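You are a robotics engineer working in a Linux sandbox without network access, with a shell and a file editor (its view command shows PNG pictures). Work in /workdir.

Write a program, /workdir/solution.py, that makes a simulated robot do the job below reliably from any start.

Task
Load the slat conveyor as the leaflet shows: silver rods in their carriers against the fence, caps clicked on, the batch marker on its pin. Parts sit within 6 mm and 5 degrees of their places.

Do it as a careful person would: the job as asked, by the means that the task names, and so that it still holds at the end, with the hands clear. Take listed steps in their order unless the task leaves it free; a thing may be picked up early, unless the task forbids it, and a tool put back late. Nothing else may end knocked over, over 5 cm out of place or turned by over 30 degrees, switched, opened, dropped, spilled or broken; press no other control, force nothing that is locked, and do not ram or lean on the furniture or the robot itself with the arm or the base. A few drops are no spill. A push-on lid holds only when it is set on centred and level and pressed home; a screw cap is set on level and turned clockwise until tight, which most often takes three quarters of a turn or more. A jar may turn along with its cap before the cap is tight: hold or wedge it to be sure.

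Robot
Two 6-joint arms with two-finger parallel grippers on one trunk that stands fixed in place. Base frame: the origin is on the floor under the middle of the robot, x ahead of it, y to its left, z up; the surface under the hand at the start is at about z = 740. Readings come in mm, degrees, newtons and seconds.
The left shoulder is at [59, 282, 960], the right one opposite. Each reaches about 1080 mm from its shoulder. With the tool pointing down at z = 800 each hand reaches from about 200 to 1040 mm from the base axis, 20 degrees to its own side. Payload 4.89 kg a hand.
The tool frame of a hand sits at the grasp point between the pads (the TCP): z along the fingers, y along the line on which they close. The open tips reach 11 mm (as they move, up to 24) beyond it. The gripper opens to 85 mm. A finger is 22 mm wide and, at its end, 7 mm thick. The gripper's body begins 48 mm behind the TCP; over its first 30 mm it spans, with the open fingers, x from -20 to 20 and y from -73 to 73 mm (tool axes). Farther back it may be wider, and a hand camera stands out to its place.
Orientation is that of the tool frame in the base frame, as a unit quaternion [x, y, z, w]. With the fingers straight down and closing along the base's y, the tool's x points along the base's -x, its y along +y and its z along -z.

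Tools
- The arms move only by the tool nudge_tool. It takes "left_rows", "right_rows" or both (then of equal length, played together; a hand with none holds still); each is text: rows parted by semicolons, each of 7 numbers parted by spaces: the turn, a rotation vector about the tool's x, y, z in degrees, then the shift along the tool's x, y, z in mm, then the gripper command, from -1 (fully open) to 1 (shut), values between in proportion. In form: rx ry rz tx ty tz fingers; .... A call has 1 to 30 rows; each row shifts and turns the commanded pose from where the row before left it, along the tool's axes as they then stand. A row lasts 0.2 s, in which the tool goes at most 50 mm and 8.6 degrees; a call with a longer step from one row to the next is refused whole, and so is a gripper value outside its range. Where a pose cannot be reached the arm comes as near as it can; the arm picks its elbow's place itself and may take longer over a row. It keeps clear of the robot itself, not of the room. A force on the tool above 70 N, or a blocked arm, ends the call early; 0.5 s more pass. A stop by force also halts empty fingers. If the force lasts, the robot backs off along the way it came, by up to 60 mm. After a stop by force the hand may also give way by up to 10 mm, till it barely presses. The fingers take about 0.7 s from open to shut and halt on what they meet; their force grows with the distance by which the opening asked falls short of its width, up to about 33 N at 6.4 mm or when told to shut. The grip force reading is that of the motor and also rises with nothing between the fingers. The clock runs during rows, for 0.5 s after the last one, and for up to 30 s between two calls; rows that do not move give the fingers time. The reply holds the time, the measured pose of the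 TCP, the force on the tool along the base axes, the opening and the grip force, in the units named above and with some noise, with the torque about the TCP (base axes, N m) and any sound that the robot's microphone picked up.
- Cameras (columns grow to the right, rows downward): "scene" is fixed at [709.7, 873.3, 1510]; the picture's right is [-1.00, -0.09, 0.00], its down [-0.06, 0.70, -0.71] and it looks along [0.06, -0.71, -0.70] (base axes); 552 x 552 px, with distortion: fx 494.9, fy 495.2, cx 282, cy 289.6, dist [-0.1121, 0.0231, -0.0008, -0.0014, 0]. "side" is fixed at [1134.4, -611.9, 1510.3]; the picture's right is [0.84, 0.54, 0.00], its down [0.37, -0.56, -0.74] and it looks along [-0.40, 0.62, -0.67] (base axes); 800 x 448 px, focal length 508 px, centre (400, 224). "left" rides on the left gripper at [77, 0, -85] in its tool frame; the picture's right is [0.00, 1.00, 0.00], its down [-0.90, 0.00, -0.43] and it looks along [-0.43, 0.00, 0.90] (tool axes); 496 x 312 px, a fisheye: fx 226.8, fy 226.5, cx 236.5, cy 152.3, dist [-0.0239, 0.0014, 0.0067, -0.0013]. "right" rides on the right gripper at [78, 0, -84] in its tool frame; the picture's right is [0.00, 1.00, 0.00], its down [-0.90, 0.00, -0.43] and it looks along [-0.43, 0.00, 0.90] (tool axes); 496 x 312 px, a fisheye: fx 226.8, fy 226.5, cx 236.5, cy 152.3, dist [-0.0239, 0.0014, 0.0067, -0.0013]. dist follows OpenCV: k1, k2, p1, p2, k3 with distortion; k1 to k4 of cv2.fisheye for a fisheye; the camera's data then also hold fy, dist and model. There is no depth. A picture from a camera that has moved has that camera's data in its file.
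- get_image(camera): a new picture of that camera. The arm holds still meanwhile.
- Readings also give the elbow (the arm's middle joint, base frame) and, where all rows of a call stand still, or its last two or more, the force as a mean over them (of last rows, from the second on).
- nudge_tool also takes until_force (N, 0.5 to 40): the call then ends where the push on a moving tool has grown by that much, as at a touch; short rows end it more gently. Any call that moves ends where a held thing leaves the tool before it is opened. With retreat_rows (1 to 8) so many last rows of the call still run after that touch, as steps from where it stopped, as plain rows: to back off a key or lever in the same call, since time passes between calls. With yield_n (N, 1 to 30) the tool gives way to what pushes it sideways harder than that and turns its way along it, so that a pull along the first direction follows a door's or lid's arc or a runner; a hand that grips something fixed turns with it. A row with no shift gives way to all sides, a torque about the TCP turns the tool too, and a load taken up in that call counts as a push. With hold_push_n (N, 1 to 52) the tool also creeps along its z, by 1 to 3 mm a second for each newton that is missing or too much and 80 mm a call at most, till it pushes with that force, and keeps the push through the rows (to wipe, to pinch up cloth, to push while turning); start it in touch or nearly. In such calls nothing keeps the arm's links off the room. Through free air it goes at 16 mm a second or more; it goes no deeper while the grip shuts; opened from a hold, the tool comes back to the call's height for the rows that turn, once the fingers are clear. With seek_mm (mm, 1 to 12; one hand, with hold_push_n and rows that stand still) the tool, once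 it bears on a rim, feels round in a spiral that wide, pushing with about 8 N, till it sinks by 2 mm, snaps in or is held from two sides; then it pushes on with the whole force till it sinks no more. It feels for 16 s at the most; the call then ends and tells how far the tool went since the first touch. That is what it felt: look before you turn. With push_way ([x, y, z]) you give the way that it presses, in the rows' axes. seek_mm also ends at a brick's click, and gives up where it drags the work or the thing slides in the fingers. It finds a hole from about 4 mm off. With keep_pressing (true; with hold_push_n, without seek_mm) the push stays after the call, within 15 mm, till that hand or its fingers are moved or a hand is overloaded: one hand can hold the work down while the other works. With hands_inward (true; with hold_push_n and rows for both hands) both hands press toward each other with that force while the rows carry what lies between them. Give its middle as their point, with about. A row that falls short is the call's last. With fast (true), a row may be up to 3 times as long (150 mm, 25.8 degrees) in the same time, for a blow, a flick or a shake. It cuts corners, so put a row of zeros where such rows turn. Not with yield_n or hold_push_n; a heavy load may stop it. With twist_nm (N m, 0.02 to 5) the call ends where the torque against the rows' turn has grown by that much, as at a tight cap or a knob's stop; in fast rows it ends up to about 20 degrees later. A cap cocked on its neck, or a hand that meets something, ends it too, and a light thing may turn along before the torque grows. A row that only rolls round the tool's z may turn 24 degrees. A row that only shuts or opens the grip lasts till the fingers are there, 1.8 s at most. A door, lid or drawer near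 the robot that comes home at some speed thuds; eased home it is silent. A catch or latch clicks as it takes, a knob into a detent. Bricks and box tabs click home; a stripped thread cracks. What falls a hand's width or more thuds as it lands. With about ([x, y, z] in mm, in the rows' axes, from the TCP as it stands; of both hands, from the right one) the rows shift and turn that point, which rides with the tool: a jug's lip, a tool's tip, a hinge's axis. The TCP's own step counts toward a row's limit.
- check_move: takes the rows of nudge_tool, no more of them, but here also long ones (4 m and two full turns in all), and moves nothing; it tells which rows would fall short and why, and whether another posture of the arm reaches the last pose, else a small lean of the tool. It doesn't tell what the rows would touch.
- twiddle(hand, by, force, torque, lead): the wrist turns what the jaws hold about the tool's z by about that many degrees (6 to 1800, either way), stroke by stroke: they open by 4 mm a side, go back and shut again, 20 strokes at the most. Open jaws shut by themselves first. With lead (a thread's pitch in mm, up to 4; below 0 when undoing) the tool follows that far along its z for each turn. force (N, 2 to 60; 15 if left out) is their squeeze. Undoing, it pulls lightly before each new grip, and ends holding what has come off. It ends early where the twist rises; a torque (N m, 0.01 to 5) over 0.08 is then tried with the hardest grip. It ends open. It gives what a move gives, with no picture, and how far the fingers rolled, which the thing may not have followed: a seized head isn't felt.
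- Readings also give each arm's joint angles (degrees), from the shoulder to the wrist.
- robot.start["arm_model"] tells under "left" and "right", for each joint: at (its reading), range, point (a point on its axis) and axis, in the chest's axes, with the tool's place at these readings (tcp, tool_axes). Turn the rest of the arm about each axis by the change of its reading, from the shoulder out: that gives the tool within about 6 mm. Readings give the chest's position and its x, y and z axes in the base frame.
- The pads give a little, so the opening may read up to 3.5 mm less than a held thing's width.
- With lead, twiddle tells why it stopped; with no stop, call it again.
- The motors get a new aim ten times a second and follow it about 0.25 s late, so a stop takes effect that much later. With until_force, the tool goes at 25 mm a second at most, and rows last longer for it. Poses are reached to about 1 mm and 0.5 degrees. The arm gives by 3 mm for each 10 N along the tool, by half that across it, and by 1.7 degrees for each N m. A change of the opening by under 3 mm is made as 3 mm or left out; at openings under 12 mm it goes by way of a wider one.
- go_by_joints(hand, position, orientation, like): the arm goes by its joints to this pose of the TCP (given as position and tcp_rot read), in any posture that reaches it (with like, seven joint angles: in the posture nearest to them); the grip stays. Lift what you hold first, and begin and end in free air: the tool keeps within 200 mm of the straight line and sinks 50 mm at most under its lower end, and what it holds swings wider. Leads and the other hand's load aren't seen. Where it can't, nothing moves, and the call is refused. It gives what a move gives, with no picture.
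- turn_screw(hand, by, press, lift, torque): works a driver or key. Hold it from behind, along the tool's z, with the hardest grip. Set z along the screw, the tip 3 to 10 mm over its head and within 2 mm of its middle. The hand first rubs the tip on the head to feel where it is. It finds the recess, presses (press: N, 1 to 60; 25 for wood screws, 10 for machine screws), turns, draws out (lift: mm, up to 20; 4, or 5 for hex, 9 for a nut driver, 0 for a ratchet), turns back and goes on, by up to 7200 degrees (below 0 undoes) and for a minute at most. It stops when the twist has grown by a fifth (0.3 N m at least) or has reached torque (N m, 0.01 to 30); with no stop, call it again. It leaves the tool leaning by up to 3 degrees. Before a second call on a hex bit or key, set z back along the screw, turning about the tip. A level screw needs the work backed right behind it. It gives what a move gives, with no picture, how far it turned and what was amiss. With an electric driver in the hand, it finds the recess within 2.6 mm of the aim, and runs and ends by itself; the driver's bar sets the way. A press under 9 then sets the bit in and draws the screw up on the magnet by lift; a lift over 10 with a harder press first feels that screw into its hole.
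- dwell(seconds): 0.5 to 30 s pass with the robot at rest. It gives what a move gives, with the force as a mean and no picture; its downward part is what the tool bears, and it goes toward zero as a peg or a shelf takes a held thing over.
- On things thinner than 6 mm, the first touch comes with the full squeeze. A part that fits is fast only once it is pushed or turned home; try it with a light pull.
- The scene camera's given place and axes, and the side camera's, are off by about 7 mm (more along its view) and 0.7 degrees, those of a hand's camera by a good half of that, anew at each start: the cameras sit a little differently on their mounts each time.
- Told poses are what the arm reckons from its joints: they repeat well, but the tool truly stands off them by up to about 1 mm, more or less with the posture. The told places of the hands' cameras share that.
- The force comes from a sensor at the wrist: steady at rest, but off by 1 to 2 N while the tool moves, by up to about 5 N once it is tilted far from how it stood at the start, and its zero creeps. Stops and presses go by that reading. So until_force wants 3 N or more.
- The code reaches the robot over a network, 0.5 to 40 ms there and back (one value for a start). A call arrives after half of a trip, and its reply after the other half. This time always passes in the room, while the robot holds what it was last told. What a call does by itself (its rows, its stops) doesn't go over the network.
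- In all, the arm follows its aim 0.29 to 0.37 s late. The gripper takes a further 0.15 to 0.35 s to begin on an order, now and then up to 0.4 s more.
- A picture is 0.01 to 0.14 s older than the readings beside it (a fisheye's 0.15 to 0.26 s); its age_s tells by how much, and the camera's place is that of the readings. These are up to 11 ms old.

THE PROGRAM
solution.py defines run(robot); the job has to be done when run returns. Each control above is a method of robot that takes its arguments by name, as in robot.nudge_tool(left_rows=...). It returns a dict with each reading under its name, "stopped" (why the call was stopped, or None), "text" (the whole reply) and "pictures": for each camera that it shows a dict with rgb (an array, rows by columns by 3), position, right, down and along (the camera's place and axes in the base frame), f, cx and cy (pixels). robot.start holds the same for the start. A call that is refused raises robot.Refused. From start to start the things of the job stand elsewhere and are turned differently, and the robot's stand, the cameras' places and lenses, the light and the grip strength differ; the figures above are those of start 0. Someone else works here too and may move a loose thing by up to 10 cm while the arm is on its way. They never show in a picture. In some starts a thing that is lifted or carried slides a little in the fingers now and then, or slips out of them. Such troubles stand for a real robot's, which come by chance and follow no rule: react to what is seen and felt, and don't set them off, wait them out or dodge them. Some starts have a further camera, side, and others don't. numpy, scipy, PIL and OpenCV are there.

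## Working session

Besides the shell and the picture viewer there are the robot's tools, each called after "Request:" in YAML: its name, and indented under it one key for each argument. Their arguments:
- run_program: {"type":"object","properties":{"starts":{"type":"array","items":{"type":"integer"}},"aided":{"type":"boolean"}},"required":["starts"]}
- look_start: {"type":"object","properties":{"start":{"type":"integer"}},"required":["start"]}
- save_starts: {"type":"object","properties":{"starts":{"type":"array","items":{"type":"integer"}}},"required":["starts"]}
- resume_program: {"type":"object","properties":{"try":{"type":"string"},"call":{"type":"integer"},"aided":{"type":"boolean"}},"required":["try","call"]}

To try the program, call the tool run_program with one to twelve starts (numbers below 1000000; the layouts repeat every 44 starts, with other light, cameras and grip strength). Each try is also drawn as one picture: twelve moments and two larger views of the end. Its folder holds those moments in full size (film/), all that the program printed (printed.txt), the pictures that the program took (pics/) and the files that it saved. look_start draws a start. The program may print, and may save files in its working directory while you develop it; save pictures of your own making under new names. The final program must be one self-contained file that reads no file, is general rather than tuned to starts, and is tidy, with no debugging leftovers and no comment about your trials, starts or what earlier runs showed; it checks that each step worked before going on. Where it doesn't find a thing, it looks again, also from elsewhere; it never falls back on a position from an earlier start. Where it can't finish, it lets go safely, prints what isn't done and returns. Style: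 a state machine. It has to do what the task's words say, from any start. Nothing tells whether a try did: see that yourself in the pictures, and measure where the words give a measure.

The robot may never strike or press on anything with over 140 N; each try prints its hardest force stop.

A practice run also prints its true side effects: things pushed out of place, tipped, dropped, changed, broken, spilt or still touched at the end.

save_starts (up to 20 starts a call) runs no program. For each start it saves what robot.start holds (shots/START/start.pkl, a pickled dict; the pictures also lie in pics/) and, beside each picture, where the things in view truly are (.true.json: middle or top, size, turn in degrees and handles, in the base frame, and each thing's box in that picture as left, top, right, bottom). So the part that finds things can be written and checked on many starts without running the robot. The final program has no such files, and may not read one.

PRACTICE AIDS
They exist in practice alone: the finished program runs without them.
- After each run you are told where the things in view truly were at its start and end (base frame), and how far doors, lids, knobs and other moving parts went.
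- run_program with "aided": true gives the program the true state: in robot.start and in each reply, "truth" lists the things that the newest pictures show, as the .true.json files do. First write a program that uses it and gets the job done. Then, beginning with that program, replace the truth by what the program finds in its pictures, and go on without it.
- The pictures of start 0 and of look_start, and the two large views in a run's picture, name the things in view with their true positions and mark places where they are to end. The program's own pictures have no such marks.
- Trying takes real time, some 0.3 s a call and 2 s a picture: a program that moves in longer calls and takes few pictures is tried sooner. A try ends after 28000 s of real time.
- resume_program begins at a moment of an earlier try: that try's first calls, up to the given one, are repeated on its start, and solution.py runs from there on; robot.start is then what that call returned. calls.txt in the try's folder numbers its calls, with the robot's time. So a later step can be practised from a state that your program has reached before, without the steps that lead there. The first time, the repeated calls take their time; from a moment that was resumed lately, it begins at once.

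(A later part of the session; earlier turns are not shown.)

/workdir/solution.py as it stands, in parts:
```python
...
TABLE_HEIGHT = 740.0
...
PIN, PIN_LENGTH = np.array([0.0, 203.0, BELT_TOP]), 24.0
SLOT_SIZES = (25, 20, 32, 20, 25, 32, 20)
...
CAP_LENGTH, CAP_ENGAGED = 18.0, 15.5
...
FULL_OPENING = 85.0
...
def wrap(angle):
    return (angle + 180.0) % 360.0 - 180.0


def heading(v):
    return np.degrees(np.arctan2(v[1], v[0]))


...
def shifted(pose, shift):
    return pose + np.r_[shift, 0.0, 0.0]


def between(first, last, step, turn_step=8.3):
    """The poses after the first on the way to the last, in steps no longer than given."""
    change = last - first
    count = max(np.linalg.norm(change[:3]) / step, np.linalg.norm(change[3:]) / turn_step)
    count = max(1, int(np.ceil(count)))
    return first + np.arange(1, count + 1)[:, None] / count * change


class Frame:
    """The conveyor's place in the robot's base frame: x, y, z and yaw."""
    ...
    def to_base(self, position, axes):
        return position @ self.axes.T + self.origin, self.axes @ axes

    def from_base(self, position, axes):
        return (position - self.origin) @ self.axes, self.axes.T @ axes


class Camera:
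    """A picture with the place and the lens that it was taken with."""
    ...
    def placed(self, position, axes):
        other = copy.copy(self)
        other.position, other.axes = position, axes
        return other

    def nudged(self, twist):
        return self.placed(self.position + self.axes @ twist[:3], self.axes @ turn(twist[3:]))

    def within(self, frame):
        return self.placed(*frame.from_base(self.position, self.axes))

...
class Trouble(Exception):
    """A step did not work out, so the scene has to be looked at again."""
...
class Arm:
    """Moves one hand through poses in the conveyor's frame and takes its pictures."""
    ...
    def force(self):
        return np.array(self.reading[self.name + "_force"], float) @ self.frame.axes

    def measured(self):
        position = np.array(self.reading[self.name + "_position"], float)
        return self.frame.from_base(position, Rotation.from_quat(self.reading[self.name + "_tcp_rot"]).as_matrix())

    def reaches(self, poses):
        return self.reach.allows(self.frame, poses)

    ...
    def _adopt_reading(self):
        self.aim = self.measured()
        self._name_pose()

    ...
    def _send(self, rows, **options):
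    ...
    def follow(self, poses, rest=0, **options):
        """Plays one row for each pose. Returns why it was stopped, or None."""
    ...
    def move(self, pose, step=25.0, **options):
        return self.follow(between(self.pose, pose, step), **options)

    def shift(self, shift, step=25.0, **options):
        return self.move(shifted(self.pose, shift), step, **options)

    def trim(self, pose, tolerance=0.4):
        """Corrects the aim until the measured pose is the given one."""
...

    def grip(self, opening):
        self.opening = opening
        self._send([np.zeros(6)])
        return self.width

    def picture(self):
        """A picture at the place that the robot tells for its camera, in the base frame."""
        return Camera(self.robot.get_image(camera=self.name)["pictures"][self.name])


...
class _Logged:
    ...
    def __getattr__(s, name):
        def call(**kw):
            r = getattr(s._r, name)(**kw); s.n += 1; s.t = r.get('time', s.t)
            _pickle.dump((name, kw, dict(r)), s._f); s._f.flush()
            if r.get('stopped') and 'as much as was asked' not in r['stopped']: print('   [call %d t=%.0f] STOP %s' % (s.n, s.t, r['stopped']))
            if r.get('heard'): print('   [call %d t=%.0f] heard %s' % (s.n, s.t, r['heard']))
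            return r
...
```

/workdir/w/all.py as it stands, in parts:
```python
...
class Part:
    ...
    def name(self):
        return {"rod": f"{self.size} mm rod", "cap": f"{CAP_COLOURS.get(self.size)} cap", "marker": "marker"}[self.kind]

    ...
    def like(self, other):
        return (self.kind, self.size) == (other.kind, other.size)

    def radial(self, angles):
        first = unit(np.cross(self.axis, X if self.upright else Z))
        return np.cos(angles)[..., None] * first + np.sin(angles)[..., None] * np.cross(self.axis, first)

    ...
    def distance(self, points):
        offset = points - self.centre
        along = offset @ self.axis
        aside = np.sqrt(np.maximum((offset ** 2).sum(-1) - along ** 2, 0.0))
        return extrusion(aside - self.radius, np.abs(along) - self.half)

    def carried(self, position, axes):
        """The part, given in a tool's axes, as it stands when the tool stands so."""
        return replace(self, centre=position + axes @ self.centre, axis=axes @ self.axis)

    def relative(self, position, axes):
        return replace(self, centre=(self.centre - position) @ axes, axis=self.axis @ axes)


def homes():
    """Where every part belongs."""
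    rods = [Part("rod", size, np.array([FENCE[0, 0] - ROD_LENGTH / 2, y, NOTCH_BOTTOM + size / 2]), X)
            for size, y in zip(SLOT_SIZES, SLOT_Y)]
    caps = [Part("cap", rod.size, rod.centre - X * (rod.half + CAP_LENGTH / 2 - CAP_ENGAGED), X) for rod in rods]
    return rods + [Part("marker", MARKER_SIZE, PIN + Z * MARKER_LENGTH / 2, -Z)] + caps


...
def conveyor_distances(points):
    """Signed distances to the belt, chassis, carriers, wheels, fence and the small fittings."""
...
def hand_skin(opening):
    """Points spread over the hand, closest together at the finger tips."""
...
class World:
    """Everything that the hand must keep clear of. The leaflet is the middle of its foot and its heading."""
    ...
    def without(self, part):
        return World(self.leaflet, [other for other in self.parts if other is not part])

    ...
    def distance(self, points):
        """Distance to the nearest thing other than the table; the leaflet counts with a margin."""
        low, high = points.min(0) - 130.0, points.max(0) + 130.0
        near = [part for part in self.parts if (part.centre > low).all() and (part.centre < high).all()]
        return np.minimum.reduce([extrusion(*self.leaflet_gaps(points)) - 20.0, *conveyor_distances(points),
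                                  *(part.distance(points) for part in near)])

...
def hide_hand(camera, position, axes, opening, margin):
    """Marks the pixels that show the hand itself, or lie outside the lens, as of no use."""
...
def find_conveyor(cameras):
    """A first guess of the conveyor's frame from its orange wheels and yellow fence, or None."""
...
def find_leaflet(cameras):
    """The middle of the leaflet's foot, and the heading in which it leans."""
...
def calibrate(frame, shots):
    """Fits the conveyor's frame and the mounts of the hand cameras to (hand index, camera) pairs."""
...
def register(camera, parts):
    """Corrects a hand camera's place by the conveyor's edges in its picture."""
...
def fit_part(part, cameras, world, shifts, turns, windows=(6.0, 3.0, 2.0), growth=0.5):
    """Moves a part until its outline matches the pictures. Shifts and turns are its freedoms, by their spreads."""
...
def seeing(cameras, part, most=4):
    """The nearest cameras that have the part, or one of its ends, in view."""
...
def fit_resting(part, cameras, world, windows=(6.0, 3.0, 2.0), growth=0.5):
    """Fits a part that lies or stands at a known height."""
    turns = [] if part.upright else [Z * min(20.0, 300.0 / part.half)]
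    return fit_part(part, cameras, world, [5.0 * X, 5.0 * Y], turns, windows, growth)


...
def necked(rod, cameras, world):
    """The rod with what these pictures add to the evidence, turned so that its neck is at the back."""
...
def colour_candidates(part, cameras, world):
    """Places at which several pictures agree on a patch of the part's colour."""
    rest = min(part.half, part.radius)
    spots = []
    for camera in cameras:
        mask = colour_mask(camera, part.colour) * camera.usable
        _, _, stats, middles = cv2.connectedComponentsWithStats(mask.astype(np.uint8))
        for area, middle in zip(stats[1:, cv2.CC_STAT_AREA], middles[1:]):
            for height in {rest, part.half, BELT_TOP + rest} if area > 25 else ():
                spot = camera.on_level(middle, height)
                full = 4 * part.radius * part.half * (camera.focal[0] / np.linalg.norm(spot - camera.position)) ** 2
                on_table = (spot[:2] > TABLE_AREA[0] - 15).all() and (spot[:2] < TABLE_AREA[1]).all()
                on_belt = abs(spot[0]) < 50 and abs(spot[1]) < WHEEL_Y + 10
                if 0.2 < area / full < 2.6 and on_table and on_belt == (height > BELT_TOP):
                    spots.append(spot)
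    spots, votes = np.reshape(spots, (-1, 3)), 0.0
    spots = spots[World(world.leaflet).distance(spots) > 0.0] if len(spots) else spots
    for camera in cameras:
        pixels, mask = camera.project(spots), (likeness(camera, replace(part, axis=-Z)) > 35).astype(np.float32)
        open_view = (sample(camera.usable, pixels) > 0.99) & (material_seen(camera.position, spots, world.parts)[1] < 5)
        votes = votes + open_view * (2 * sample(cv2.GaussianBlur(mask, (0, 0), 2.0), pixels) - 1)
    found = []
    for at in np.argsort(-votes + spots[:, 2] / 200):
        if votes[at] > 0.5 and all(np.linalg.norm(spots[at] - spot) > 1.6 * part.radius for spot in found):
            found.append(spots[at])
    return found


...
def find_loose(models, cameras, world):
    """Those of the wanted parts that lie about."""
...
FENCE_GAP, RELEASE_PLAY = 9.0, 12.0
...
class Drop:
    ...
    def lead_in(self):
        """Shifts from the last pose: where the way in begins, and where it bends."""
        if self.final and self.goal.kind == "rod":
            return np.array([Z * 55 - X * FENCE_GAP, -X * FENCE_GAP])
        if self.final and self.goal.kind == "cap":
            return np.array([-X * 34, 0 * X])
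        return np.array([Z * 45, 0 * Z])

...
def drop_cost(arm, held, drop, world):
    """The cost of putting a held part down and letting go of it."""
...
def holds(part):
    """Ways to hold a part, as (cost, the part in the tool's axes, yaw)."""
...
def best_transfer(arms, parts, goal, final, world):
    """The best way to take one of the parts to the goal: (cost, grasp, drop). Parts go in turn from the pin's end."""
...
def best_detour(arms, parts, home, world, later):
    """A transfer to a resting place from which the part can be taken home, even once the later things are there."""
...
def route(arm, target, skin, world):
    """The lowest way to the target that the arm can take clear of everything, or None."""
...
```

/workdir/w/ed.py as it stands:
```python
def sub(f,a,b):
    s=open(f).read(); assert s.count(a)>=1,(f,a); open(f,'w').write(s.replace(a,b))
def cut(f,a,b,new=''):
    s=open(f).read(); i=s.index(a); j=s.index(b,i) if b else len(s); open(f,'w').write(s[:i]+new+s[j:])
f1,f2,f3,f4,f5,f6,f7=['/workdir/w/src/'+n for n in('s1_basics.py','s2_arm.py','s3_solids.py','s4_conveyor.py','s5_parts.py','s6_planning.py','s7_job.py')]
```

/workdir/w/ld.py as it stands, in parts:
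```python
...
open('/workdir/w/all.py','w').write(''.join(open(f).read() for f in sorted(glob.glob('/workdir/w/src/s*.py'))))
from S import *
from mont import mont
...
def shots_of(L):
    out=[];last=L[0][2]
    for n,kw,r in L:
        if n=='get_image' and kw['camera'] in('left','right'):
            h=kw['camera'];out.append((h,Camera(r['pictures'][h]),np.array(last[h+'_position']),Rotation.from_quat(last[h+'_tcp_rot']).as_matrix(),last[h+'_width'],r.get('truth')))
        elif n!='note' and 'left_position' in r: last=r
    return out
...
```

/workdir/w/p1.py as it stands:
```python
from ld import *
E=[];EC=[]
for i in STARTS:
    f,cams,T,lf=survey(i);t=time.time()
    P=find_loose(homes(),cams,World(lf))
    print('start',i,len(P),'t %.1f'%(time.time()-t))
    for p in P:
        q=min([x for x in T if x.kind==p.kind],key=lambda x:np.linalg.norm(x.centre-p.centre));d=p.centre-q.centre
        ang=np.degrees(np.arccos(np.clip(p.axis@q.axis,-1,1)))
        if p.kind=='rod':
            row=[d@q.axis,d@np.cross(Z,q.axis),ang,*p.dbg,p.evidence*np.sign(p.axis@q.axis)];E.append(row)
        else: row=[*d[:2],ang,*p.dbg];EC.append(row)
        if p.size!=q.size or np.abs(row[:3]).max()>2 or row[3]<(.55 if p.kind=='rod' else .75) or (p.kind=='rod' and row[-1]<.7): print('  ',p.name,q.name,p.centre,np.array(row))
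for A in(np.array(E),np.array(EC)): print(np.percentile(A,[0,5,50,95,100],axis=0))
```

View /workdir/w/m1.png

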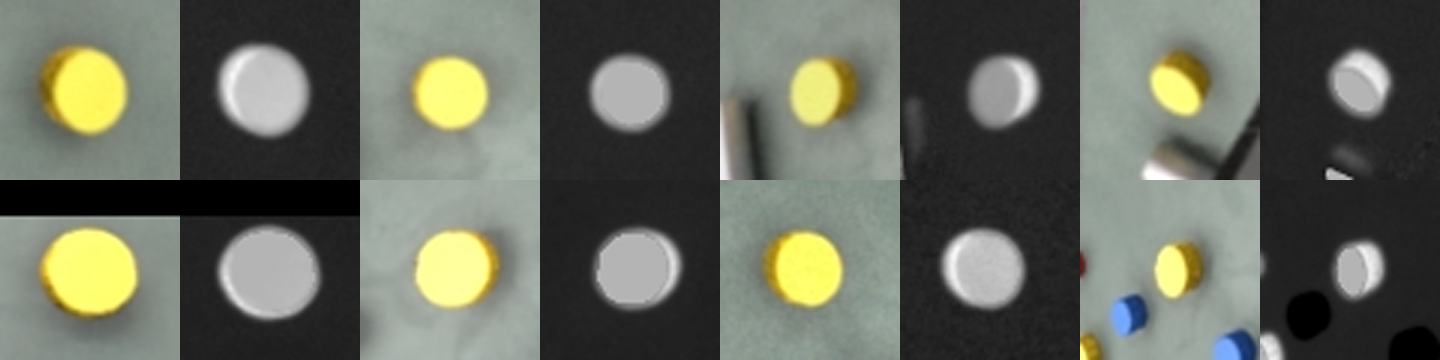

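```bash
cd /workdir/w && python3 - <<'EOF'
from ed import *
sub(f5,'''    spots = []
    for camera in cameras:
        mask =''','''    spots, trust = [], []
    for camera in cameras:
        mask =''')
sub(f5,'''                    spots.append(spot)
    spots, votes = np.reshape(spots, (-1, 3)), 0.0
    spots = spots[World(world.leaflet).distance(spots) > 0.0] if len(spots) else spots
''','''                    spots.append(spot)
                    trust.append(np.linalg.norm(spot - camera.position) ** -4.0 * min(area / full, 1.0) ** 2)
    if not spots:
        return []
    spots, votes = np.array(spots), 0.0
''')
sub(f5,'''    for at in np.argsort(-votes + spots[:, 2] / 200):
        if votes[at] > 0.5 and all(np.linalg.norm(spots[at] - spot) > 1.6 * part.radius for spot in found):
            found.append(spots[at])
''','''    votes[World(world.leaflet).distance(spots) < -10.0] = 0.0
    votes[conveyor_distances(spots).min(0) < 2.0] = 0.0
    while votes.max() > 0.5:
        near = np.linalg.norm(spots - spots[votes.argmax()], axis=1) < 1.5 * part.radius
        found.append(np.average(spots, 0, near * np.array(trust)))
        votes[near] = 0.0
''')
cut(f2,'    def grip(self','    def picture','''    def seek(self, way, force):
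        """Presses along the way, feeling round for the hole that the held thing belongs in."""
        self._send([np.zeros(6)] * 3, hold_push_n=force, seek_mm=4.0, push_way=list(way @ self.aim[1]))
        self._adopt_reading()

    def grip(self, opening):
        self.opening = opening
        self._send([np.zeros(6)])
        return self.width

''')
EOF
cat > src/s7_job.py <<'EOF'


# ---------------------------------------------------------------- the job

# Poses from which the left hand surveys its half of the table; the right hand's are their mirror images.
VIEWS = np.array([(-170, 400, 260, 0, 0), (-100, 440, 200, -90, 0), (-100, 290, 190, -90, 0),
                  (-150, 110, 230, 0, 0), (-40, 100, 195, 60, 0), (-160, 90, 160, 0, 55)], float)
FURTHER_VIEWS = np.array([(-10, 480, 230, -90, 0), (-30, 330, 250, 0, 20), (-220, 520, 200, -90, 0),
                          (-200, 170, 190, -90, 0), (-220, 60, 170, 0, 20), (-20, 60, 250, 0, 0)], float)
PARK = np.array([500.0, 500.0, 1060.0])
MOST_TROUBLES, MOST_TRIES = 30, 6


class State(Enum):
    LOCATE = auto()
    SURVEY = auto()
    CHOOSE = auto()
    INSPECT = auto()
    GRASP = auto()
    CARRY = auto()
    SEAT_ROD = auto()
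    SET_MARKER = auto()
    FIT_CAP = auto()
    SET_DOWN = auto()
    RELEASE = auto()
    PRESS_CAP = auto()
    RECOVER = auto()
    FINISH = auto()
    DONE = auto()


def fit_home(home, cameras, world):
    """The part that the pictures show at or near this home, or None."""
    fit = fit_part(home, seeing(cameras, home, 3), world, [6.0 * home.axis, *home.radial(np.array([0, np.pi / 2]))], [])
    DEV('home', home.name, fit.part.centre - home.centre, fit.quality, fit.count)  #DEV
    return fit.part if fit.quality > 0.5 and fit.count >= 16 else None


def is_home(part, home):
    return np.linalg.norm(part.centre - home.centre) < 4.0 and part.axis @ home.axis > 0.99


class Job:
    """The state machine. Each state is a method that returns the next state or raises Trouble."""

    def __init__(self, robot):
        self.robot = robot
        self.frame = Frame([0.0, 0.0, TABLE_HEIGHT, 0.0])
        self.arms = [Arm(robot, name, self.frame) for name in ("left", "right")]
        self.homes = homes()
        self.filled, self.loose, self.clicked = {}, [], set()
        self.tries = dict.fromkeys(self.homes, 0)
        self.leaflet = np.array([600.0, 0.0, 0.0])
        self.arm = self.home = self.grasp = self.drop = self.held = None
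        self.troubles, self.calibrated, self.fresh = 0, False, False

    def run(self):
        handlers = {State.LOCATE: self.locate, State.SURVEY: self.survey, State.CHOOSE: self.choose,
                    State.INSPECT: self.inspect, State.GRASP: self.take, State.CARRY: self.carry,
                    State.SEAT_ROD: self.seat_rod, State.SET_MARKER: self.set_marker, State.FIT_CAP: self.fit_cap,
                    State.SET_DOWN: self.set_down, State.RELEASE: self.release, State.PRESS_CAP: self.press_cap,
                    State.RECOVER: self.recover, State.FINISH: self.finish}
        state = State.LOCATE
        while state is not State.DONE:
            try:
                DEV('state', state.name)  #DEV
                state = handlers[state]()
            except Trouble as trouble:
                print(f"{state.name.lower().replace('_', ' ')}: {trouble}")
                self.troubles += 1
                state = State.RECOVER if self.troubles < MOST_TROUBLES else State.FINISH

    # ---- moving and looking

    @property
    def world(self):
        return World(self.leaflet, self.loose + list(self.filled.values()))

    def use(self, arm):
        """Makes this the working arm, after moving the other one out of its way."""
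        if self.arm is not arm:
            self.park(self.arms[arm is self.arms[0]])
            self.arm = arm

    def park(self, arm):
        self.travel(arm, np.r_[self.frame.from_base(PARK * (1, arm.side, 1), np.eye(3))[0], 0.0, 0.0])

    def travel(self, arm, pose):
        if np.abs(arm.pose - pose).max() < 1.0:
            return
        skin = hand_skin(round(max(arm.width, arm.opening)))
        if self.held and arm is self.arm:
            skin = np.vstack([skin, self.held.skin()])
        way = route(arm, pose, skin, self.world)
        if way is None:
            raise Trouble("there is no clear way for the arm")
        self.expect(arm.follow(way, rest=2))

    @staticmethod
    def expect(stopped):
        if stopped:
            raise Trouble(f"a move ended early ({stopped})")

    def feel(self, pose, force, step=2.5):
        """Moves toward the pose until something pushes back. Returns the way that was left."""
        stopped = self.arm.move(pose, step, until_force=force)
        if stopped and "as much as was asked" not in stopped:
            self.expect(stopped)
        return pose[:3] - self.arm.pose[:3]

    def look(self, arm):
        camera = arm.picture().nudged(arm.mount).within(self.frame)
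        hide_hand(camera, *arm.measured(), arm.width, 3.0)
        return camera

    def tour(self, views):
        """Pictures from those of the views that can be reached, as (hand index, camera in the base frame)."""
        shots = []
        for arm in self.arms[::-1] if self.arm is self.arms[1] else self.arms:
            self.use(arm)
            arm.grip(FULL_OPENING)
            for view in views * (1, arm.side, 1, arm.side, 1):
                poses = [shifted(view, -X * back) for back in range(0, 200, 10)]
                pose = next((pose for pose in poses if arm.reaches(pose)), None)
                if pose is not None and route(arm, pose, hand_skin(FULL_OPENING), self.world) is not None:
                    self.travel(arm, pose)
                    camera = arm.picture()
                    hide_hand(camera.placed(camera.position, camera.axes), *arm.measured(), arm.width, 3.0)
                    shots.append((arm, camera, self.frame.to_base(*arm.measured()), arm.width))
        return shots

    def calibrated_tour(self, views):
        """Takes a tour, and fits the conveyor's frame and the cameras' mounts to the first one."""
        shots = self.tour(views)
        if not self.calibrated:
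            for _, camera, hand, width in shots:
                hide_hand(camera, *hand, width, 6.0)
            rough = find_conveyor([camera for _, camera, *_ in shots]) or self.frame
            frame, mounts, _, quality = calibrate(rough, [(int(arm.side < 0), camera) for arm, camera, *_ in shots])
            DEV('calibrated', frame.place, quality)  #DEV
            self.rebase(frame if quality > 0.6 else rough)
            if quality <= 0.6:
                raise Trouble("the pictures do not match the conveyor")
            for arm, mount in zip(self.arms, mounts):
                arm.mount = mount
        cameras = []
        for arm, camera, hand, width in shots:
            camera = camera.nudged(arm.mount).within(self.frame)
            hide_hand(camera, *self.frame.from_base(*hand), width, 3.0)
            cameras.append(register(camera, list(self.filled.values())))
        if not self.calibrated:
            self.leaflet = find_leaflet(cameras + [Camera(self.robot.start["pictures"]["scene"]).within(self.frame)])
            self.calibrated = True
        return cameras

    def rebase(self, frame):
        self.frame = frame
        for arm in self.arms:
            arm.rebase(frame)

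    def take_stock(self, cameras):
        """Works out from the pictures which homes are filled and where the other parts are."""
        self.filled, self.loose = {}, []
        for home in self.homes:
            part = fit_home(home, cameras, self.world) if self.tries[home] else None
            if part and is_home(part, home):
                self.filled[home] = part
            elif part:
                self.loose.append(part)
        missing = [home for home in self.homes if home not in self.filled]
        for part in self.loose:
            missing.remove(next(home for home in missing if home.like(part)))
        self.loose += find_loose(missing, cameras, self.world)
        self.clicked &= set(self.filled)

    def measure_hold(self):
        """Finds how the part sits in the fingers now, together with any error of the arm's own reckoning."""
        position, axes = self.arm.measured()
        part = self.held.carried(position, axes)
        camera = register(self.look(self.arm), self.world.parts + [part])
        slides = [6.0 * part.axis if part.kind == "rod" else 1.5 * X, 1.0 * Y, 3.0 * Z]
        fit = fit_part(part, [camera], self.world, slides, [3.0 * axes[:, 1]])
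        DEV('hold', part, fit)  #DEV
        if fit.quality > 0.5 and fit.count >= 12:
            self.held = fit.part.relative(position, axes)

    # ---- the states

    def locate(self):
        """Finds the conveyor roughly, if need be with the hands looking out from elsewhere."""
        frame = find_conveyor([Camera(picture) for picture in self.robot.start["pictures"].values()])
        for yaw, pitch in ((0.0, 15.0), (-40.0, 25.0), (20.0, 35.0)):
            if frame is None:
                for arm in self.arms:
                    lookout = self.frame.from_base(np.array([560.0, 300.0 * arm.side, 1090.0]), np.eye(3))[0]
                    self.expect(arm.move(np.r_[lookout, yaw * arm.side, pitch], rest=2))
                scene = Camera(self.robot.get_image(camera="scene")["pictures"]["scene"])
                frame = find_conveyor([scene] + [arm.picture() for arm in self.arms])
        if frame is None:
            print("The conveyor is not to be seen.")
            return State.FINISH
        self.rebase(frame)
        return State.SURVEY

    def survey(self):
        """Looks the whole table over, and from further places if a part is missing."""
        cameras = self.calibrated_tour(VIEWS)
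        self.take_stock(cameras)
        if len(self.world.parts) < len(self.homes):
            self.take_stock(cameras + self.calibrated_tour(FURTHER_VIEWS))
        DEV('stock', self.frame.place, self.leaflet, self.loose, list(self.filled.values()))  #DEV
        self.fresh = True
        return State.CHOOSE

    def choose(self):
        """Plans the next transfer in the leaflet's order. Caps that the rods would cover are first moved aside."""
        to_come = [home for home in self.homes if home not in self.filled and home.kind != "cap"]
        for cap in [part for part in self.loose if part.kind == "cap" and to_come]:
            if self.in_the_way(cap, to_come):
                self.home = next(home for home in self.homes[::-1] if home.like(cap))
                _, self.grasp, self.drop = best_detour(self.arms, [cap], self.home, self.world, to_come)
                if self.grasp:
                    return State.INSPECT
        for self.home in self.homes:
            if self.tries[self.home] >= MOST_TRIES:
                continue
            if self.home.kind == "cap" and self.home in self.filled and self.home not in self.clicked:
                return State.PRESS_CAP
            parts = [part for part in self.loose if part.like(self.home)]
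            if parts and self.home not in self.filled and self.ready_for(self.home):
                cost, self.grasp, self.drop = best_transfer(self.arms, parts, self.home, True, self.world)
                if cost > 9:
                    detour = best_detour(self.arms, parts, self.home, self.world, [])
                    _, self.grasp, self.drop = detour if detour[1] else (cost, self.grasp, self.drop)
                if self.grasp:
                    return State.INSPECT
        return State.FINISH if self.fresh else State.SURVEY

    def in_the_way(self, cap, to_come):
        """Whether a loose cap would be hard to see or to take once the rods are on the conveyor."""
        return cap.centre[0] > -135 and min(home.distance(np.r_[cap.centre[:2], home.centre[2]]) for home in to_come) < 40

    def ready_for(self, home):
        return home.kind != "cap" or self.homes[self.homes.index(home) - len(SLOT_SIZES) - 1] in self.filled

    def inspect(self):
        """Hovers over the part and makes sure of where it is now."""
        grasp, part = self.grasp, self.grasp.part
        DEV('plan', self.homes.index(self.home), grasp.arm.name, part, grasp.pose, grasp.opening, self.drop)  #DEV
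        self.use(grasp.arm)
        self.arm.grip(FULL_OPENING)
        self.fresh = False
        self.travel(self.arm, grasp.hover)
        camera, others = self.look(self.arm), self.world.without(part)
        fit = fit_resting(part, [camera], others)
        DEV('inspect', part, fit)  #DEV
        if fit.quality < 0.5 or np.linalg.norm(fit.part.centre - part.centre) > 8:
            raise Trouble(f"the {part.name} is no longer where it was")
        seen = necked(fit.part, [camera], others) if part.kind == "rod" else fit.part
        self.loose[self.loose.index(part)] = grasp.part = seen
        if seen.axis @ part.axis < 0:
            return State.CHOOSE
        grasp.yaw += 0.0 if part.upright else wrap(heading(seen.axis) - heading(part.axis))
        return State.GRASP

    def take(self):
        """Comes down on the part, grips it and lifts it."""
        arm, grasp = self.arm, self.grasp
        self.tries[self.home] += 1
        arm.grip(grasp.opening)
        near = shifted(grasp.pose, 0.4 * grasp.away)
        self.expect(arm.follow(np.vstack([between(arm.pose, grasp.hover, 20.0), between(grasp.hover, near, 20.0)]), rest=2))
        arm.trim(near, 0.7)
        if np.linalg.norm(self.feel(grasp.pose, 7.0, 5.0)) > 4.0:
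            raise Trouble(f"the fingers met something on the way to the {grasp.part.name}")
        width = arm.grip(0.0)
        DEV('width', grasp.part.name, width, arm.measured()[0] - grasp.pose[:3])  #DEV
        if not -4.5 < width - 2 * grasp.part.radius < 2.0:
            raise Trouble(f"the fingers closed to {width:.0f} mm on the {grasp.part.name}")
        self.held = grasp.part.relative(*arm.measured())
        self.held.centre[1] = 0.0
        self.loose.remove(grasp.part)
        free = shifted(grasp.pose, 4 * Z + grasp.slide)
        corners = [arm.pose, shifted(grasp.pose, 4 * Z), free, shifted(free, grasp.away)]
        self.expect(arm.follow(np.vstack([between(a, b, 15.0) for a, b in zip(corners, corners[1:])])))
        return State.CARRY

    def carry(self):
        """Brings the part before its place and checks how it is held."""
        self.travel(self.arm, shifted(self.drop.pose(self.held), self.drop.lead_in[0]))
        self.check_grip()
        self.measure_hold()
        if drop_cost(self.arm, self.held, self.drop, self.world) == np.inf:
            raise Trouble(f"the {self.held.name} has shifted too far in the fingers")
        if not self.drop.final:
            return State.SET_DOWN
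        return {"rod": State.SEAT_ROD, "marker": State.SET_MARKER, "cap": State.FIT_CAP}[self.held.kind]

    def check_grip(self):
        if self.arm.width < min(self.held.radius, self.held.half) * 2 - 6:
            raise Trouble(f"the {self.held.name} has slipped out of the fingers")

    def line_up(self, shift):
        """Goes to the last pose plus a shift, as exactly as the arm can. Returns the last pose."""
        pose = self.drop.pose(self.held)
        self.expect(self.arm.move(shifted(pose, shift), 12.0, rest=2))
        self.arm.trim(shifted(pose, shift))
        return pose

    def seat_rod(self):
        """Lays the rod into its carrier and slides it up to the fence."""
        pose = self.line_up(Z * (self.held.radius + 14) - X * FENCE_GAP)
        high = -self.feel(shifted(pose, -Z * 7 - X * FENCE_GAP), 6.0, 3.5)[2] - 7
        DEV('rod height', high)  #DEV
        if high > 3.0:
            raise Trouble("the rod does not go down into its carrier")
        self.expect(self.arm.shift(Z * 1.5))
        left = self.feel(shifted(self.arm.pose, X * (FENCE_GAP + 14)), 5.0)
        DEV('rod fence', left[0] - 14)  #DEV
        if left[0] < 0.5:
            raise Trouble("the rod does not meet the fence")
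        self.expect(self.arm.shift(-X * 0.8))
        return State.RELEASE

    def set_marker(self):
        """Lowers the marker onto its pin."""
        pose = self.line_up(Z * (PIN_LENGTH + 7))
        high = -self.feel(shifted(pose, -Z * 6), 5.0)[2] - 6
        DEV('marker height', high)  #DEV
        if high > 5.0:
            self.arm.seek(-Z, 10.0)
            DEV('marker seek', self.arm.pose - pose, self.arm.reading['text'])  #DEV
            if self.arm.pose[2] - pose[2] > 5.0:
                raise Trouble("the marker does not go onto its pin")
        return State.RELEASE

    def fit_cap(self):
        """Slides the cap over the rod's neck and pushes until it clicks."""
        arm = self.arm
        pose = self.line_up(-X * (CAP_ENGAGED + 6))
        arm.sounds.clear()
        short = self.feel(shifted(pose, X * 6), 6.0, 2.0)[0] - 6
        DEV('cap short', short, arm.force)  #DEV
        if short > 7.0:
            arm.seek(X, 12.0)
            DEV('cap seek', arm.pose - pose, arm.reading['text'])  #DEV
            if pose[0] - arm.pose[0] > 7.0:
                raise Trouble("the cap does not go over the rod's neck")
        if not arm.sounds:
            self.feel(shifted(arm.pose, X * 13), 24.0, 1.3)
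        DEV('cap pushed', arm.pose - pose, arm.force, arm.sounds)  #DEV
        if arm.sounds:
            self.clicked.add(self.home)
        self.expect(arm.shift(-X * max(0.0, -arm.force[0]) / 3.2))
        return State.RELEASE

    def set_down(self):
        """Puts the part on the table, to be taken again."""
        pose = self.line_up(Z * 14)
        self.feel(shifted(pose, -Z * 1.5), 4.0)
        return State.RELEASE

    def release(self):
        """Lets go, backs off and checks that the part has stayed in its place."""
        arm, drop = self.arm, self.drop
        self.check_grip()
        arm.grip(2 * self.held.radius + RELEASE_PLAY)
        part, self.held = replace(drop.goal, evidence=self.held.evidence), None
        if drop.final:
            self.filled[self.home] = part
        else:
            self.loose.append(part)
        self.expect(arm.shift(drop.lead_out, 15.0, rest=2))
        if drop.final:
            arm.grip(FULL_OPENING)
            seen = fit_home(self.home, [self.look(arm)], self.world.without(part))
        return State.CHOOSE

    def press_cap(self):
        """Presses a cap that has not been heard to click with the shut finger tips."""
        self.tries[self.home] += 1
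        self.clicked.add(self.home)
        return State.CHOOSE

    def recover(self):
        """Frees the hand, putting down what it still holds."""
        return State.FINISH

    def finish(self):
        """Clears the hands away and reports what is not done."""
        for arm in self.arms:
            try:
                self.park(arm)
            except Trouble as trouble:
                print(f"finish: {trouble}")
        for place, home in enumerate(self.homes):
            if home not in self.filled:
                print(f"Not done: the {home.name} is not in its place.")
        return State.DONE


def run(robot):
    Job(robot).run()
EOF
cat > dev_log.py <<'EOF'


# ================= development wrapper (not part of the final file)
import pickle as _pickle, time as _time, traceback as _tb
np.set_printoptions(precision=1, suppress=True, linewidth=250)
_L = None
_print = print


def _fmt(x):
    if isinstance(x, Part): return '%s@%s^%s' % (x.name, x.centre, np.round(x.axis, 2).tolist())
    if isinstance(x, Fit): return 'fit(%s q%.2f n%d)' % (_fmt(x.part), x.quality, x.count)
    if isinstance(x, Drop): return 'drop(%s y%.0f %s)' % (_fmt(x.goal), x.yaw, x.final)
    if isinstance(x, float): return '%.2f' % x
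    if isinstance(x, list): return '[' + ', '.join(map(_fmt, x)) + ']'
    return str(x)


def _plain(x):
    if isinstance(x, Part): return ('part', x.kind, x.size, x.centre.copy(), x.axis.copy(), x.evidence)
    if isinstance(x, Fit): return ('fit', _plain(x.part), x.quality, x.count)
    if isinstance(x, Drop): return ('drop', _plain(x.goal), x.yaw, x.final)
    if isinstance(x, list): return [_plain(v) for v in x]
    return x


def DEV(name, *a):
    if _L:
        _L._t.write('%d t%.0f %s %s\n' % (_L.n, _L.t, name, ' '.join(map(_fmt, a)))); _L._t.flush()
        _pickle.dump(('note', name, [_plain(v) for v in a]), _L._f)


def print(*a):
    DEV('PRINT', *a); _print('[%d]' % (_L.n if _L else 0), *[str(v)[:150] for v in a])


class _Logged:
    def __init__(s, robot):
        s._r = robot; s.start = robot.start; s.Refused = robot.Refused
        s._f = open('log.pkl', 'wb'); s._t = open('dev.txt', 'w'); s.n = 0; s.t = 0
        _pickle.dump(('start', {}, dict(robot.start)), s._f)

    def __getattr__(s, name):
        def call(**kw):
            r = getattr(s._r, name)(**kw); s.n += 1; s.t = r.get('time', s.t)
            _pickle.dump((name, kw, dict(r)), s._f); s._f.flush()
            if r.get('stopped') and 'as much as was asked' not in r['stopped']: DEV('STOP', r['stopped'])
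            if r.get('heard'): DEV('heard', r['heard'])
            return r
        return call


def run(robot):
    global _L
    _L = _Logged(robot)
    job = Job(_L)
    try:
        job.run()
    except Exception:
        DEV('CRASH', _tb.format_exc()); _print(_tb.format_exc()[-700:])
    DEV('end', [a.mount for a in job.arms], job.frame.place)
    _L._f.flush()
EOF
cat > build.sh <<'EOF'
#!/bin/bash
cd /workdir/w
if [ "$1" = final ]; then cat src/s*.py | grep -v '#DEV' > ../solution.py; else cat src/s*.py dev_log.py > ../solution.py; fi
python3 -m py_compile ../solution.py && wc -l ../solution.py; rm -rf ../__pycache__
EOF
chmod +x build.sh; sed -i 's/^from S import \*/S.DEV=lambda *a:None\nfrom S import */' ld.py; ./build.sh; python3 p1.py | tail -22
```

```text
1732 ../solution.py
start 6 15 t 10.2
   20 mm rod 20 mm rod [-150.57  228.18   10.  ] [ -0.02   2.04   0.17   0.72 475.     1.77]
start 7 15 t 10.7
   20 mm rod 20 mm rod [-182.64  251.8    10.  ] [  0.98   2.63   0.86   0.65 498.     2.59]
start 9 15 t 10.0
start 10 15 t 10.2
start 12 15 t 12.0
start 14 15 t 10.8
start 15 15 t 10.1
start 16 15 t 10.0
   32 mm rod 32 mm rod [ -94.7  -454.59   16.  ] [  0.58   0.29   0.45   0.76 430.     0.65]
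   20 mm rod 20 mm rod [-179.05  247.89   10.  ] [ -0.03   2.19   0.46   0.76 444.     2.23]
[[ -1.23  -1.82   0.01   0.57 278.     0.65]
 [ -0.68  -1.04   0.03   0.64 325.3    0.97]
 [  0.36   0.17   0.29   0.76 416.     1.77]
 [  1.41   1.76   0.68   0.86 520.55   2.59]
 [  1.79   2.63   0.93   0.93 528.     2.82]]
[[ -1.54  -1.44   0.     0.79 137.  ]
 [ -1.04  -1.25   0.     0.88 155.5 ]
 [ -0.1    0.11   0.     0.99 184.  ]
 [  0.92   0.98   0.     1.   234.75]
 [  1.36   1.44   0.     1.   280.  ]]
```

Request:
run_program:
  starts: [0]
  aided: true

```text
start 0: the program ran to its end; ended at 832 s after 454 calls; force stops 0; side effects: feed rod is still touched; picture: runs/009_start0/film.png
truly, at the start (base frame, mm): medium silver rod middle [720.0, -284.0, 752.0], turned -95.0 degrees; thin silver rod middle [711.0, 522.0, 750.0], turned -80.0 degrees; thick silver rod middle [736.0, 360.0, 756.0], turned 94.0 degrees; thin silver rod middle [788.0, -225.0, 750.0], turned 95.0 degrees; medium silver rod middle [754.0, 423.0, 752.0], turned -97.0 degrees; thick silver rod middle [764.0, -344.0, 756.0], turned 95.0 degrees; thin silver rod middle [715.0, 302.0, 750.0], turned -95.0 degrees; batch marker middle [889.0, 360.0, 771.0], turned -72.0 degrees; blue rod cap middle [734.0, 196.0, 749.0], turned 105.0 degrees; red rod cap middle [770.0, 3.0, 749.0], turned -161.0 degrees; yellow rod cap middle [684.0, -165.0, 749.0], turned 45.0 degrees; red rod cap middle [664.0, 209.0, 749.0], turned -9.0 degrees; blue rod cap middle [753.0, -133.0, 749.0], turned -115.0 degrees; yellow rod cap middle [715.0, 125.0, 749.0], turned 29.0 degrees; red rod cap middle [668.0, -36.0, 749.0], turned 85.0 degrees
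truly, at the end (base frame, mm): medium silver rod middle [876.0, -37.0, 843.0], turned -90.0 degrees; thin silver rod middle [876.0, 137.0, 841.0], turned -90.0 degrees; thick silver rod middle [876.0, 79.0, 847.0], turned -90.0 degrees; thin silver rod middle [540.0, -501.0, 1017.0], turned -90.0 degrees; medium silver rod middle [875.0, 194.0, 843.0], turned -90.0 degrees; thick silver rod middle [876.0, -95.0, 847.0], turned -90.0 degrees; thin silver rod middle [876.0, 21.0, 841.0], turned -90.0 degrees; batch marker middle [908.0, 253.0, 846.0], turned -13.0 degrees; blue rod cap middle [792.0, 194.0, 843.0], turned -90.0 degrees; red rod cap middle [466.0, -501.0, 1056.0], turned 38.0 degrees; yellow rod cap middle [793.0, -95.0, 847.0], turned 90.0 degrees; red rod cap middle [793.0, 136.0, 841.0], turned -90.0 degrees; blue rod cap middle [793.0, -37.0, 843.0], turned 90.0 degrees; yellow rod cap middle [793.0, 78.0, 847.0], turned 90.0 degrees; red rod cap middle [793.0, 21.0, 841.0], turned 90.0 degrees
[452] seat rod: the rod does not go down into its carrier
[454] Not done: the 25 mm rod is not in its place.
[454] Not done: the 20 mm rod is not in its place.
[454] Not done: the 20 mm rod is not in its place.
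[454] Not done: the 25 mm rod is not in its place.
[454] Not done: the 32 mm rod is not in its place.
[454] Not done: the 20 mm rod is not in its place.
```

```bash
cd /workdir/runs/009_start0 && grep -v ' state ' dev.txt | cut -c1-230 | grep -v ' plan '
```

```text
28 t45 calibrated [908.5  50.5 739.9  -0.1] 0.88
28 t45 stock [908.5  50.5 739.9  -0.1] [153.6 124.   -7.5] [20 mm rod@[-197.1  472.7   10. ]^[0.98, 0.18, 0.0], 20 mm rod@[-193.1  252.9   10. ]^[1.0, -0.08, 0.0], 25 mm rod@[-187.4 -334.6   12.5]^[1.0, -0.08, 0.0], 32 mm rod@[-14
32 t70 inspect 25 mm rod@[-154.2  372.4   12.5]^[0.99, -0.12, 0.0] fit(25 mm rod@[-154.1  373.1   12.5]^[0.99, -0.12, 0.0] q0.80 n51)
37 t78 width 25 mm rod 24.80 [-0.2 -0.4 -0.8]
40 t84 hold 25 mm rod@[-41.1 145.1 158.6]^[1.0, 0.0, 0.01] fit(25 mm rod@[-41.1 145.1 158.6]^[1.0, 0.0, 0.01] q0.00 n0)
46 t93 rod height -0.00
48 t96 rod fence 0.47
53 t101 home 25 mm rod [0. 0. 0.] 0.00 0
56 t106 inspect 20 mm rod@[-197.1  472.7   10. ]^[0.98, 0.18, 0.0] fit(20 mm rod@[-196.6  472.2   10. ]^[0.98, 0.18, 0.0] q0.81 n99)
61 t115 width 20 mm rod 20.00 [ 0.  -0.  -0.4]
64 t122 hold 20 mm rod@[-42.2  85.2 154.2]^[1.0, 0.0, 0.0] fit(20 mm rod@[-42.2  85.2 154.2]^[1.0, 0.0, 0.0] q0.00 n0)
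70 t130 rod height -0.01
72 t133 rod fence -1.30
77 t139 home 20 mm rod [0. 0. 0.] 0.00 0
80 t144 inspect 32 mm rod@[-172.5  310.9   16. ]^[-1.0, -0.07, 0.0] fit(32 mm rod@[-173.6  309.2   16. ]^[-1.0, -0.06, 0.0] q0.90 n61)
85 t152 width 32 mm rod 32.10 [ 0.1  0.3 -0.2]
89 t162 hold 32 mm rod@[-41.8  28.2 160.5]^[1.0, 0.0, 0.0] fit(32 mm rod@[-41.8  28.2 160.5]^[1.0, 0.0, 0.0] q0.00 n0)
95 t171 rod height 0.12
97 t174 rod fence -0.40
102 t180 home 32 mm rod [-0.4  0.2 -0.2] 0.98 55
105 t186 inspect 20 mm rod@[-193.1  252.9   10. ]^[1.0, -0.08, 0.0] fit(20 mm rod@[-193.3  250.9   10. ]^[0.99, -0.11, 0.0] q0.71 n28)
111 t196 width 20 mm rod 20.00 [-0.6  0.6 -1.1]
114 t203 hold 20 mm rod@[-43.1 -29.8 154.2]^[1.0, -0.01, 0.0] fit(20 mm rod@[-43.1 -29.8 154.2]^[1.0, -0.01, 0.0] q0.00 n0)
117 t208 rod height 0.09
119 t211 rod fence -0.30
124 t217 home 20 mm rod [0. 0. 0.] 0.00 0
128 t228 inspect 25 mm rod@[-187.4 -334.6   12.5]^[1.0, -0.08, 0.0] fit(25 mm rod@[-186.6 -334.3   12.5]^[1.0, -0.08, 0.0] q0.84 n99)
133 t236 width 25 mm rod 24.80 [ 0.1 -0.1  0.3]
136 t243 hold 25 mm rod@[-42.7 -86.  158.6]^[1.0, -0.0, -0.0] fit(25 mm rod@[-42.9 -85.6 159.8]^[1.0, -0.0, 0.03] q0.58 n19)
142 t252 rod height 1.47
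144 t255 rod fence -0.40
149 t261 home 25 mm rod [-0.  -0.  -0.1] 0.90 10
152 t267 inspect 32 mm rod@[-145.  -394.3   16. ]^[-1.0, -0.09, 0.0] fit(32 mm rod@[-147.7 -395.9   16. ]^[-1.0, -0.1, 0.0] q0.82 n99)
157 t276 width 32 mm rod 32.10 [ 0.4  0.  -0.3]
160 t284 hold 32 mm rod@[ -41.4 -144.   162. ]^[1.0, 0.0, 0.0] fit(32 mm rod@[ -39.8 -142.9  161.6]^[1.0, 0.0, 0.01] q0.33 n24)
163 t290 rod height -0.37
165 t293 rod fence -3.10
170 t299 home 32 mm rod [0. 0. 0.] 0.00 9
173 t303 inspect 20 mm rod@[-120.7 -274.7   10. ]^[-1.0, -0.1, 0.0] fit(20 mm rod@[-120.6 -274.4   10. ]^[-1.0, -0.09, 0.0] q0.72 n111)
178 t311 width 20 mm rod 20.00 [ 0.3 -0.2  0. ]
181 t320 hold 20 mm rod@[ -41.4 -202.1  155.7]^[1.0, 0.0, -0.0] fit(20 mm rod@[ -41.4 -202.1  155.7]^[1.0, 0.0, -0.0] q0.00 n0)
187 t329 rod height -0.31
189 t332 rod fence 0.28
194 t338 home 20 mm rod [-2.7  0.4  0. ] 0.95 56
198 t349 inspect marker@[-19.3 310.1  31. ]^[0.0, 0.0, -1.0] fit(marker@[-18.5 309.2  31. ]^[0.0, 0.0, -1.0] q0.96 n70)
204 t358 width marker 27.60 [ 0.1  0.2 -0.8]
207 t364 hold marker@[ -0.8 202.7 150.9]^[0.01, -0.0, -1.0] fit(marker@[ -2.2 202.7 147.6]^[-0.02, -0.0, -1.0] q1.00 n35)
213 t373 marker height 0.41
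217 t378 home marker [-0.   0.7  0.9] 1.00 51
220 t384 inspect blue cap@[-174.2  145.9    9. ]^[0.0, 0.0, -1.0] fit(blue cap@[-173.3  145.8    9. ]^[0.0, 0.0, -1.0] q1.00 n46)
225 t394 width blue cap 26.70 [-0.1 -0.1  0.4]
228 t401 hold blue cap@[-149.   144.7  103.9]^[1.0, -0.0, -0.0] fit(blue cap@[-148.6  145.9  102.9]^[1.0, -0.0, 0.02] q1.00 n18)
230 t406 cap short 0.48 [-1.9 -1.5  2.1]
231 t409 heard snap
231 t409 cap pushed [4.6 0.  0.  0.  0. ] [-5.4 -1.2  2. ] [snap]
236 t415 home blue cap [ 3.4 -0.4 -0.2] 0.93 46
239 t420 inspect red cap@[-244.7  159.1    9. ]^[0.0, 0.0, -1.0] fit(red cap@[-244.2  159.3    9. ]^[0.0, 0.0, -1.0] q1.00 n46)
243 t426 width red cap 22.00 [ 0.6 -0.3  0.2]
246 t432 hold red cap@[-149.1   87.4  101.6]^[1.0, -0.0, -0.0] fit(red cap@[-148.8   88.3  100.9]^[1.0, -0.0, 0.02] q1.00 n16)
249 t438 cap short 0.09 [-2.5 -1.7  1.8]
250 t441 heard snap
250 t441 cap pushed [3.7 0.  0.  0.  0. ] [-1.6 -0.9  1.6] [snap]
255 t447 home red cap [ 4.3 -0.6 -0.4] 0.93 46
258 t454 inspect yellow cap@[-193.1   74.9    9. ]^[0.0, 0.0, -1.0] fit(yellow cap@[-192.2   75.     9. ]^[0.0, 0.0, -1.0] q1.00 n46)
262 t461 width yellow cap 34.00 [ 0.1 -0.3  0.5]
265 t469 hold yellow cap@[-149.3   28.7  106.8]^[1.0, 0.01, -0.0] fit(yellow cap@[-149.    29.5  107. ]^[1.0, 0.01, 0.0] q0.74 n23)
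271 t478 cap short -0.30 [-2.5 -1.3  1.3]
272 t481 heard snap
272 t481 cap pushed [13.3  0.   0.   0.   0. ] [-23.8  -0.5   1.7] [snap]
277 t486 home yellow cap [ 4.2 -0.2 -0.3] 0.87 46
281 t497 inspect red cap@[-240.6  -86.3    9. ]^[0.0, 0.0, -1.0] fit(red cap@[-241.1  -86.7    9. ]^[0.0, 0.0, -1.0] q1.00 n46)
286 t505 width red cap 22.00 [-0.1 -0.   0.6]
289 t511 hold red cap@[-149.5  -29.3  101.2]^[1.0, -0.0, 0.0] fit(red cap@[-149.1  -28.2  101.5]^[1.0, -0.0, 0.04] q0.93 n14)
295 t520 cap short 1.17 [-1.   1.6 -1.7]
296 t523 heard snap
296 t523 cap pushed [3. 0. 0. 0. 0.] [-2.1  1.9 -2. ] [snap]
301 t529 home red cap [3.7 0.  0. ] 0.91 46
304 t536 inspect blue cap@[-155.7 -183.     9. ]^[0.0, 0.0, -1.0] fit(blue cap@[-156.  -184.3    9. ]^[0.0, 0.0, -1.0] q1.00 n46)
308 t544 width blue cap 26.70 [0.7 0.3 0.3]
311 t552 hold blue cap@[-148.5  -87.3  104.1]^[1.0, -0.01, 0.0] fit(blue cap@[-147.9  -87.   102.9]^[1.0, -0.01, 0.03] q0.88 n16)
317 t561 cap short 3.13 [-0.4  1.1 -2. ]
318 t564 heard snap
318 t564 cap pushed [1.8 0.  0.  0.  0. ] [-3.3  0.5 -1.9] [snap]
323 t570 home blue cap [ 1.9  0.  -0.2] 0.98 46
326 t575 inspect yellow cap@[-223.9 -214.9    9. ]^[0.0, 0.0, -1.0] fit(yellow cap@[-223.9 -215.1    9. ]^[0.0, 0.0, -1.0] q1.00 n46)
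331 t584 width yellow cap 34.00 [-0.7  0.2 -0.2]
334 t590 hold yellow cap@[-149.1 -145.   106.8]^[1.0, -0.0, -0.0] fit(yellow cap@[-148.4 -144.1  106.7]^[1.0, -0.0, 0.03] q0.80 n20)
337 t596 cap short 1.37 [-1.7  1.1 -2.6]
338 t598 heard snap
338 t598 cap pushed [11.6  0.   0.   0.   0. ] [-20.5   1.1  -2.5] [snap]
343 t604 home yellow cap [ 1.5  0.7 -1.1] 0.91 46
346 t613 inspect red cap@[-138.1  -47.3    9. ]^[0.0, 0.0, -1.0] fit(red cap@[-139.2  -48.5    9. ]^[0.0, 0.0, -1.0] q1.00 n36)
350 t620 width red cap 22.00 [ 1.1 -0.1 -0.9]
353 t629 hold red cap@[-149.5 -202.6  101.3]^[1.0, -0.01, -0.0] fit(red cap@[-148.8 -201.8   99.7]^[1.0, -0.01, 0.04] q0.79 n14)
358 t637 cap short 1.37 [-0.6  1.4 -2.1]
359 t640 heard snap
359 t640 cap pushed [2. 0. 0. 0. 0.] [-1.1  1.9 -1.8] [snap]
364 t646 home red cap [ 2.3  0.5 -0.2] 0.96 46
391 t690 home 25 mm rod [-4.   0.8  0.3] 0.37 49
391 t690 home 20 mm rod [-5.5 -0.3 -0.1] 0.69 49
391 t690 home 32 mm rod [-3.5 -0.4  0.1] 0.70 43
391 t690 home 20 mm rod [-4.1 -0.4  2.9] 0.42 78
391 t690 home 25 mm rod [-1.2 -0.4  0. ] 0.36 45
391 t690 home 32 mm rod [-2.6 -1.  -0.2] 0.41 107
391 t690 home 20 mm rod [-5.  -1.2  0.7] 0.69 164
391 t690 home marker [-0.6 -0.   1.9] 0.95 96
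391 t690 home blue cap [-1.3 -1.1  0.8] 0.83 138
391 t690 home red cap [-0.4 -0.9  0.5] 0.83 127
391 t690 home yellow cap [-0.6 -0.7  0.1] 0.80 118
391 t690 home red cap [-0.4 -0.2  0.5] 0.67 138
391 t690 home blue cap [-0.2  0.1  0.4] 0.73 138
391 t690 home yellow cap [-0.1  0.1  0.3] 0.78 133
391 t690 home red cap [-0.5  0.5  0.7] 0.94 115
418 t742 home 25 mm rod [-4.2  0.4  0.2] 0.31 93
418 t742 home 20 mm rod [-5.  -0.7  1.1] 0.69 87
418 t742 home 32 mm rod [-2.9 -0.4  1.4] 0.61 76
418 t742 home 20 mm rod [-4.8 -0.5  2.2] 0.51 123
418 t742 home 25 mm rod [ 2.7 -0.2 -0.1] 0.34 79
418 t742 home 32 mm rod [-2.6 -1.6 -0.5] 0.39 115
418 t742 home 20 mm rod [-4.8 -1.1  0.7] 0.66 177
418 t742 home marker [-0.6 -0.3  2. ] 0.89 159
418 t742 home blue cap [-1.3 -1.1  0.8] 0.84 122
418 t742 home red cap [-0.2 -1.   0.4] 0.86 125
418 t742 home yellow cap [-0.6 -0.7  0.1] 0.80 118
418 t742 home red cap [-0.3 -0.2  0.4] 0.71 126
418 t742 home blue cap [-0.2  0.1  0.4] 0.73 138
418 t742 home yellow cap [-0.1 -0.2  0.1] 0.76 113
418 t742 home red cap [-0.4  0.4  0.7] 0.95 115
418 t742 stock [908.5  50.5 739.9  -0.1] [153.6 124.   -7.5] [20 mm rod@[-36.7  86.3 102.4]^[1.0, 0.0, 0.0], 20 mm rod@[-36.5 -29.5 103.5]^[1.0, 0.0, 0.0], 20 mm rod@[ -36.5 -204.1  102. ]^[1.0, 0.0, 0.0]] [32 mm rod@[-34.6  28.6 
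421 t772 inspect 20 mm rod@[ -36.5 -204.1  102. ]^[1.0, 0.0, 0.0] fit(20 mm rod@[ -36.6 -201.3  102. ]^[1.0, 0.02, 0.0] q0.71 n14)
425 t781 width 20 mm rod 20.00 [ 0.4 -1.5 -0.7]
428 t786 hold 20 mm rod@[ -65.1 -325.2   54.9]^[1.0, 0.0, 0.0] fit(20 mm rod@[ -68.1 -324.3   54.1]^[1.0, 0.0, 0.08] q0.88 n42)
439 t802 inspect 20 mm rod@[ -65. -325.   10.]^[1.0, 0.0, 0.0] fit(20 mm rod@[ -62.2 -325.2   10. ]^[1.0, -0.01, 0.0] q0.77 n128)
443 t810 width 20 mm rod 20.00 [-0.1  0.5 -0. ]
446 t817 hold 20 mm rod@[-38.9  87.  156.3]^[1.0, 0.0, 0.0] fit(20 mm rod@[-38.9  87.  156.3]^[1.0, 0.0, 0.0] q0.00 n0)
452 t824 rod height 20.46
452 t824 PRINT seat rod: the rod does not go down into its carrier
454 t832 PRINT Not done: the 25 mm rod is not in its place.
454 t832 PRINT Not done: the 20 mm rod is not in its place.
454 t832 PRINT Not done: the 20 mm rod is not in its place.
454 t832 PRINT Not done: the 25 mm rod is not in its place.
454 t832 PRINT Not done: the 32 mm rod is not in its place.
454 t832 PRINT Not done: the 20 mm rod is not in its place.
454 t832 end [[-1.9  2.3 -1.3 -0.  -0.   0.1], [ 0.4  6.   1.2 -0.2  0.1  0.2]] [908.5  50.5 739.9  -0.1]
```

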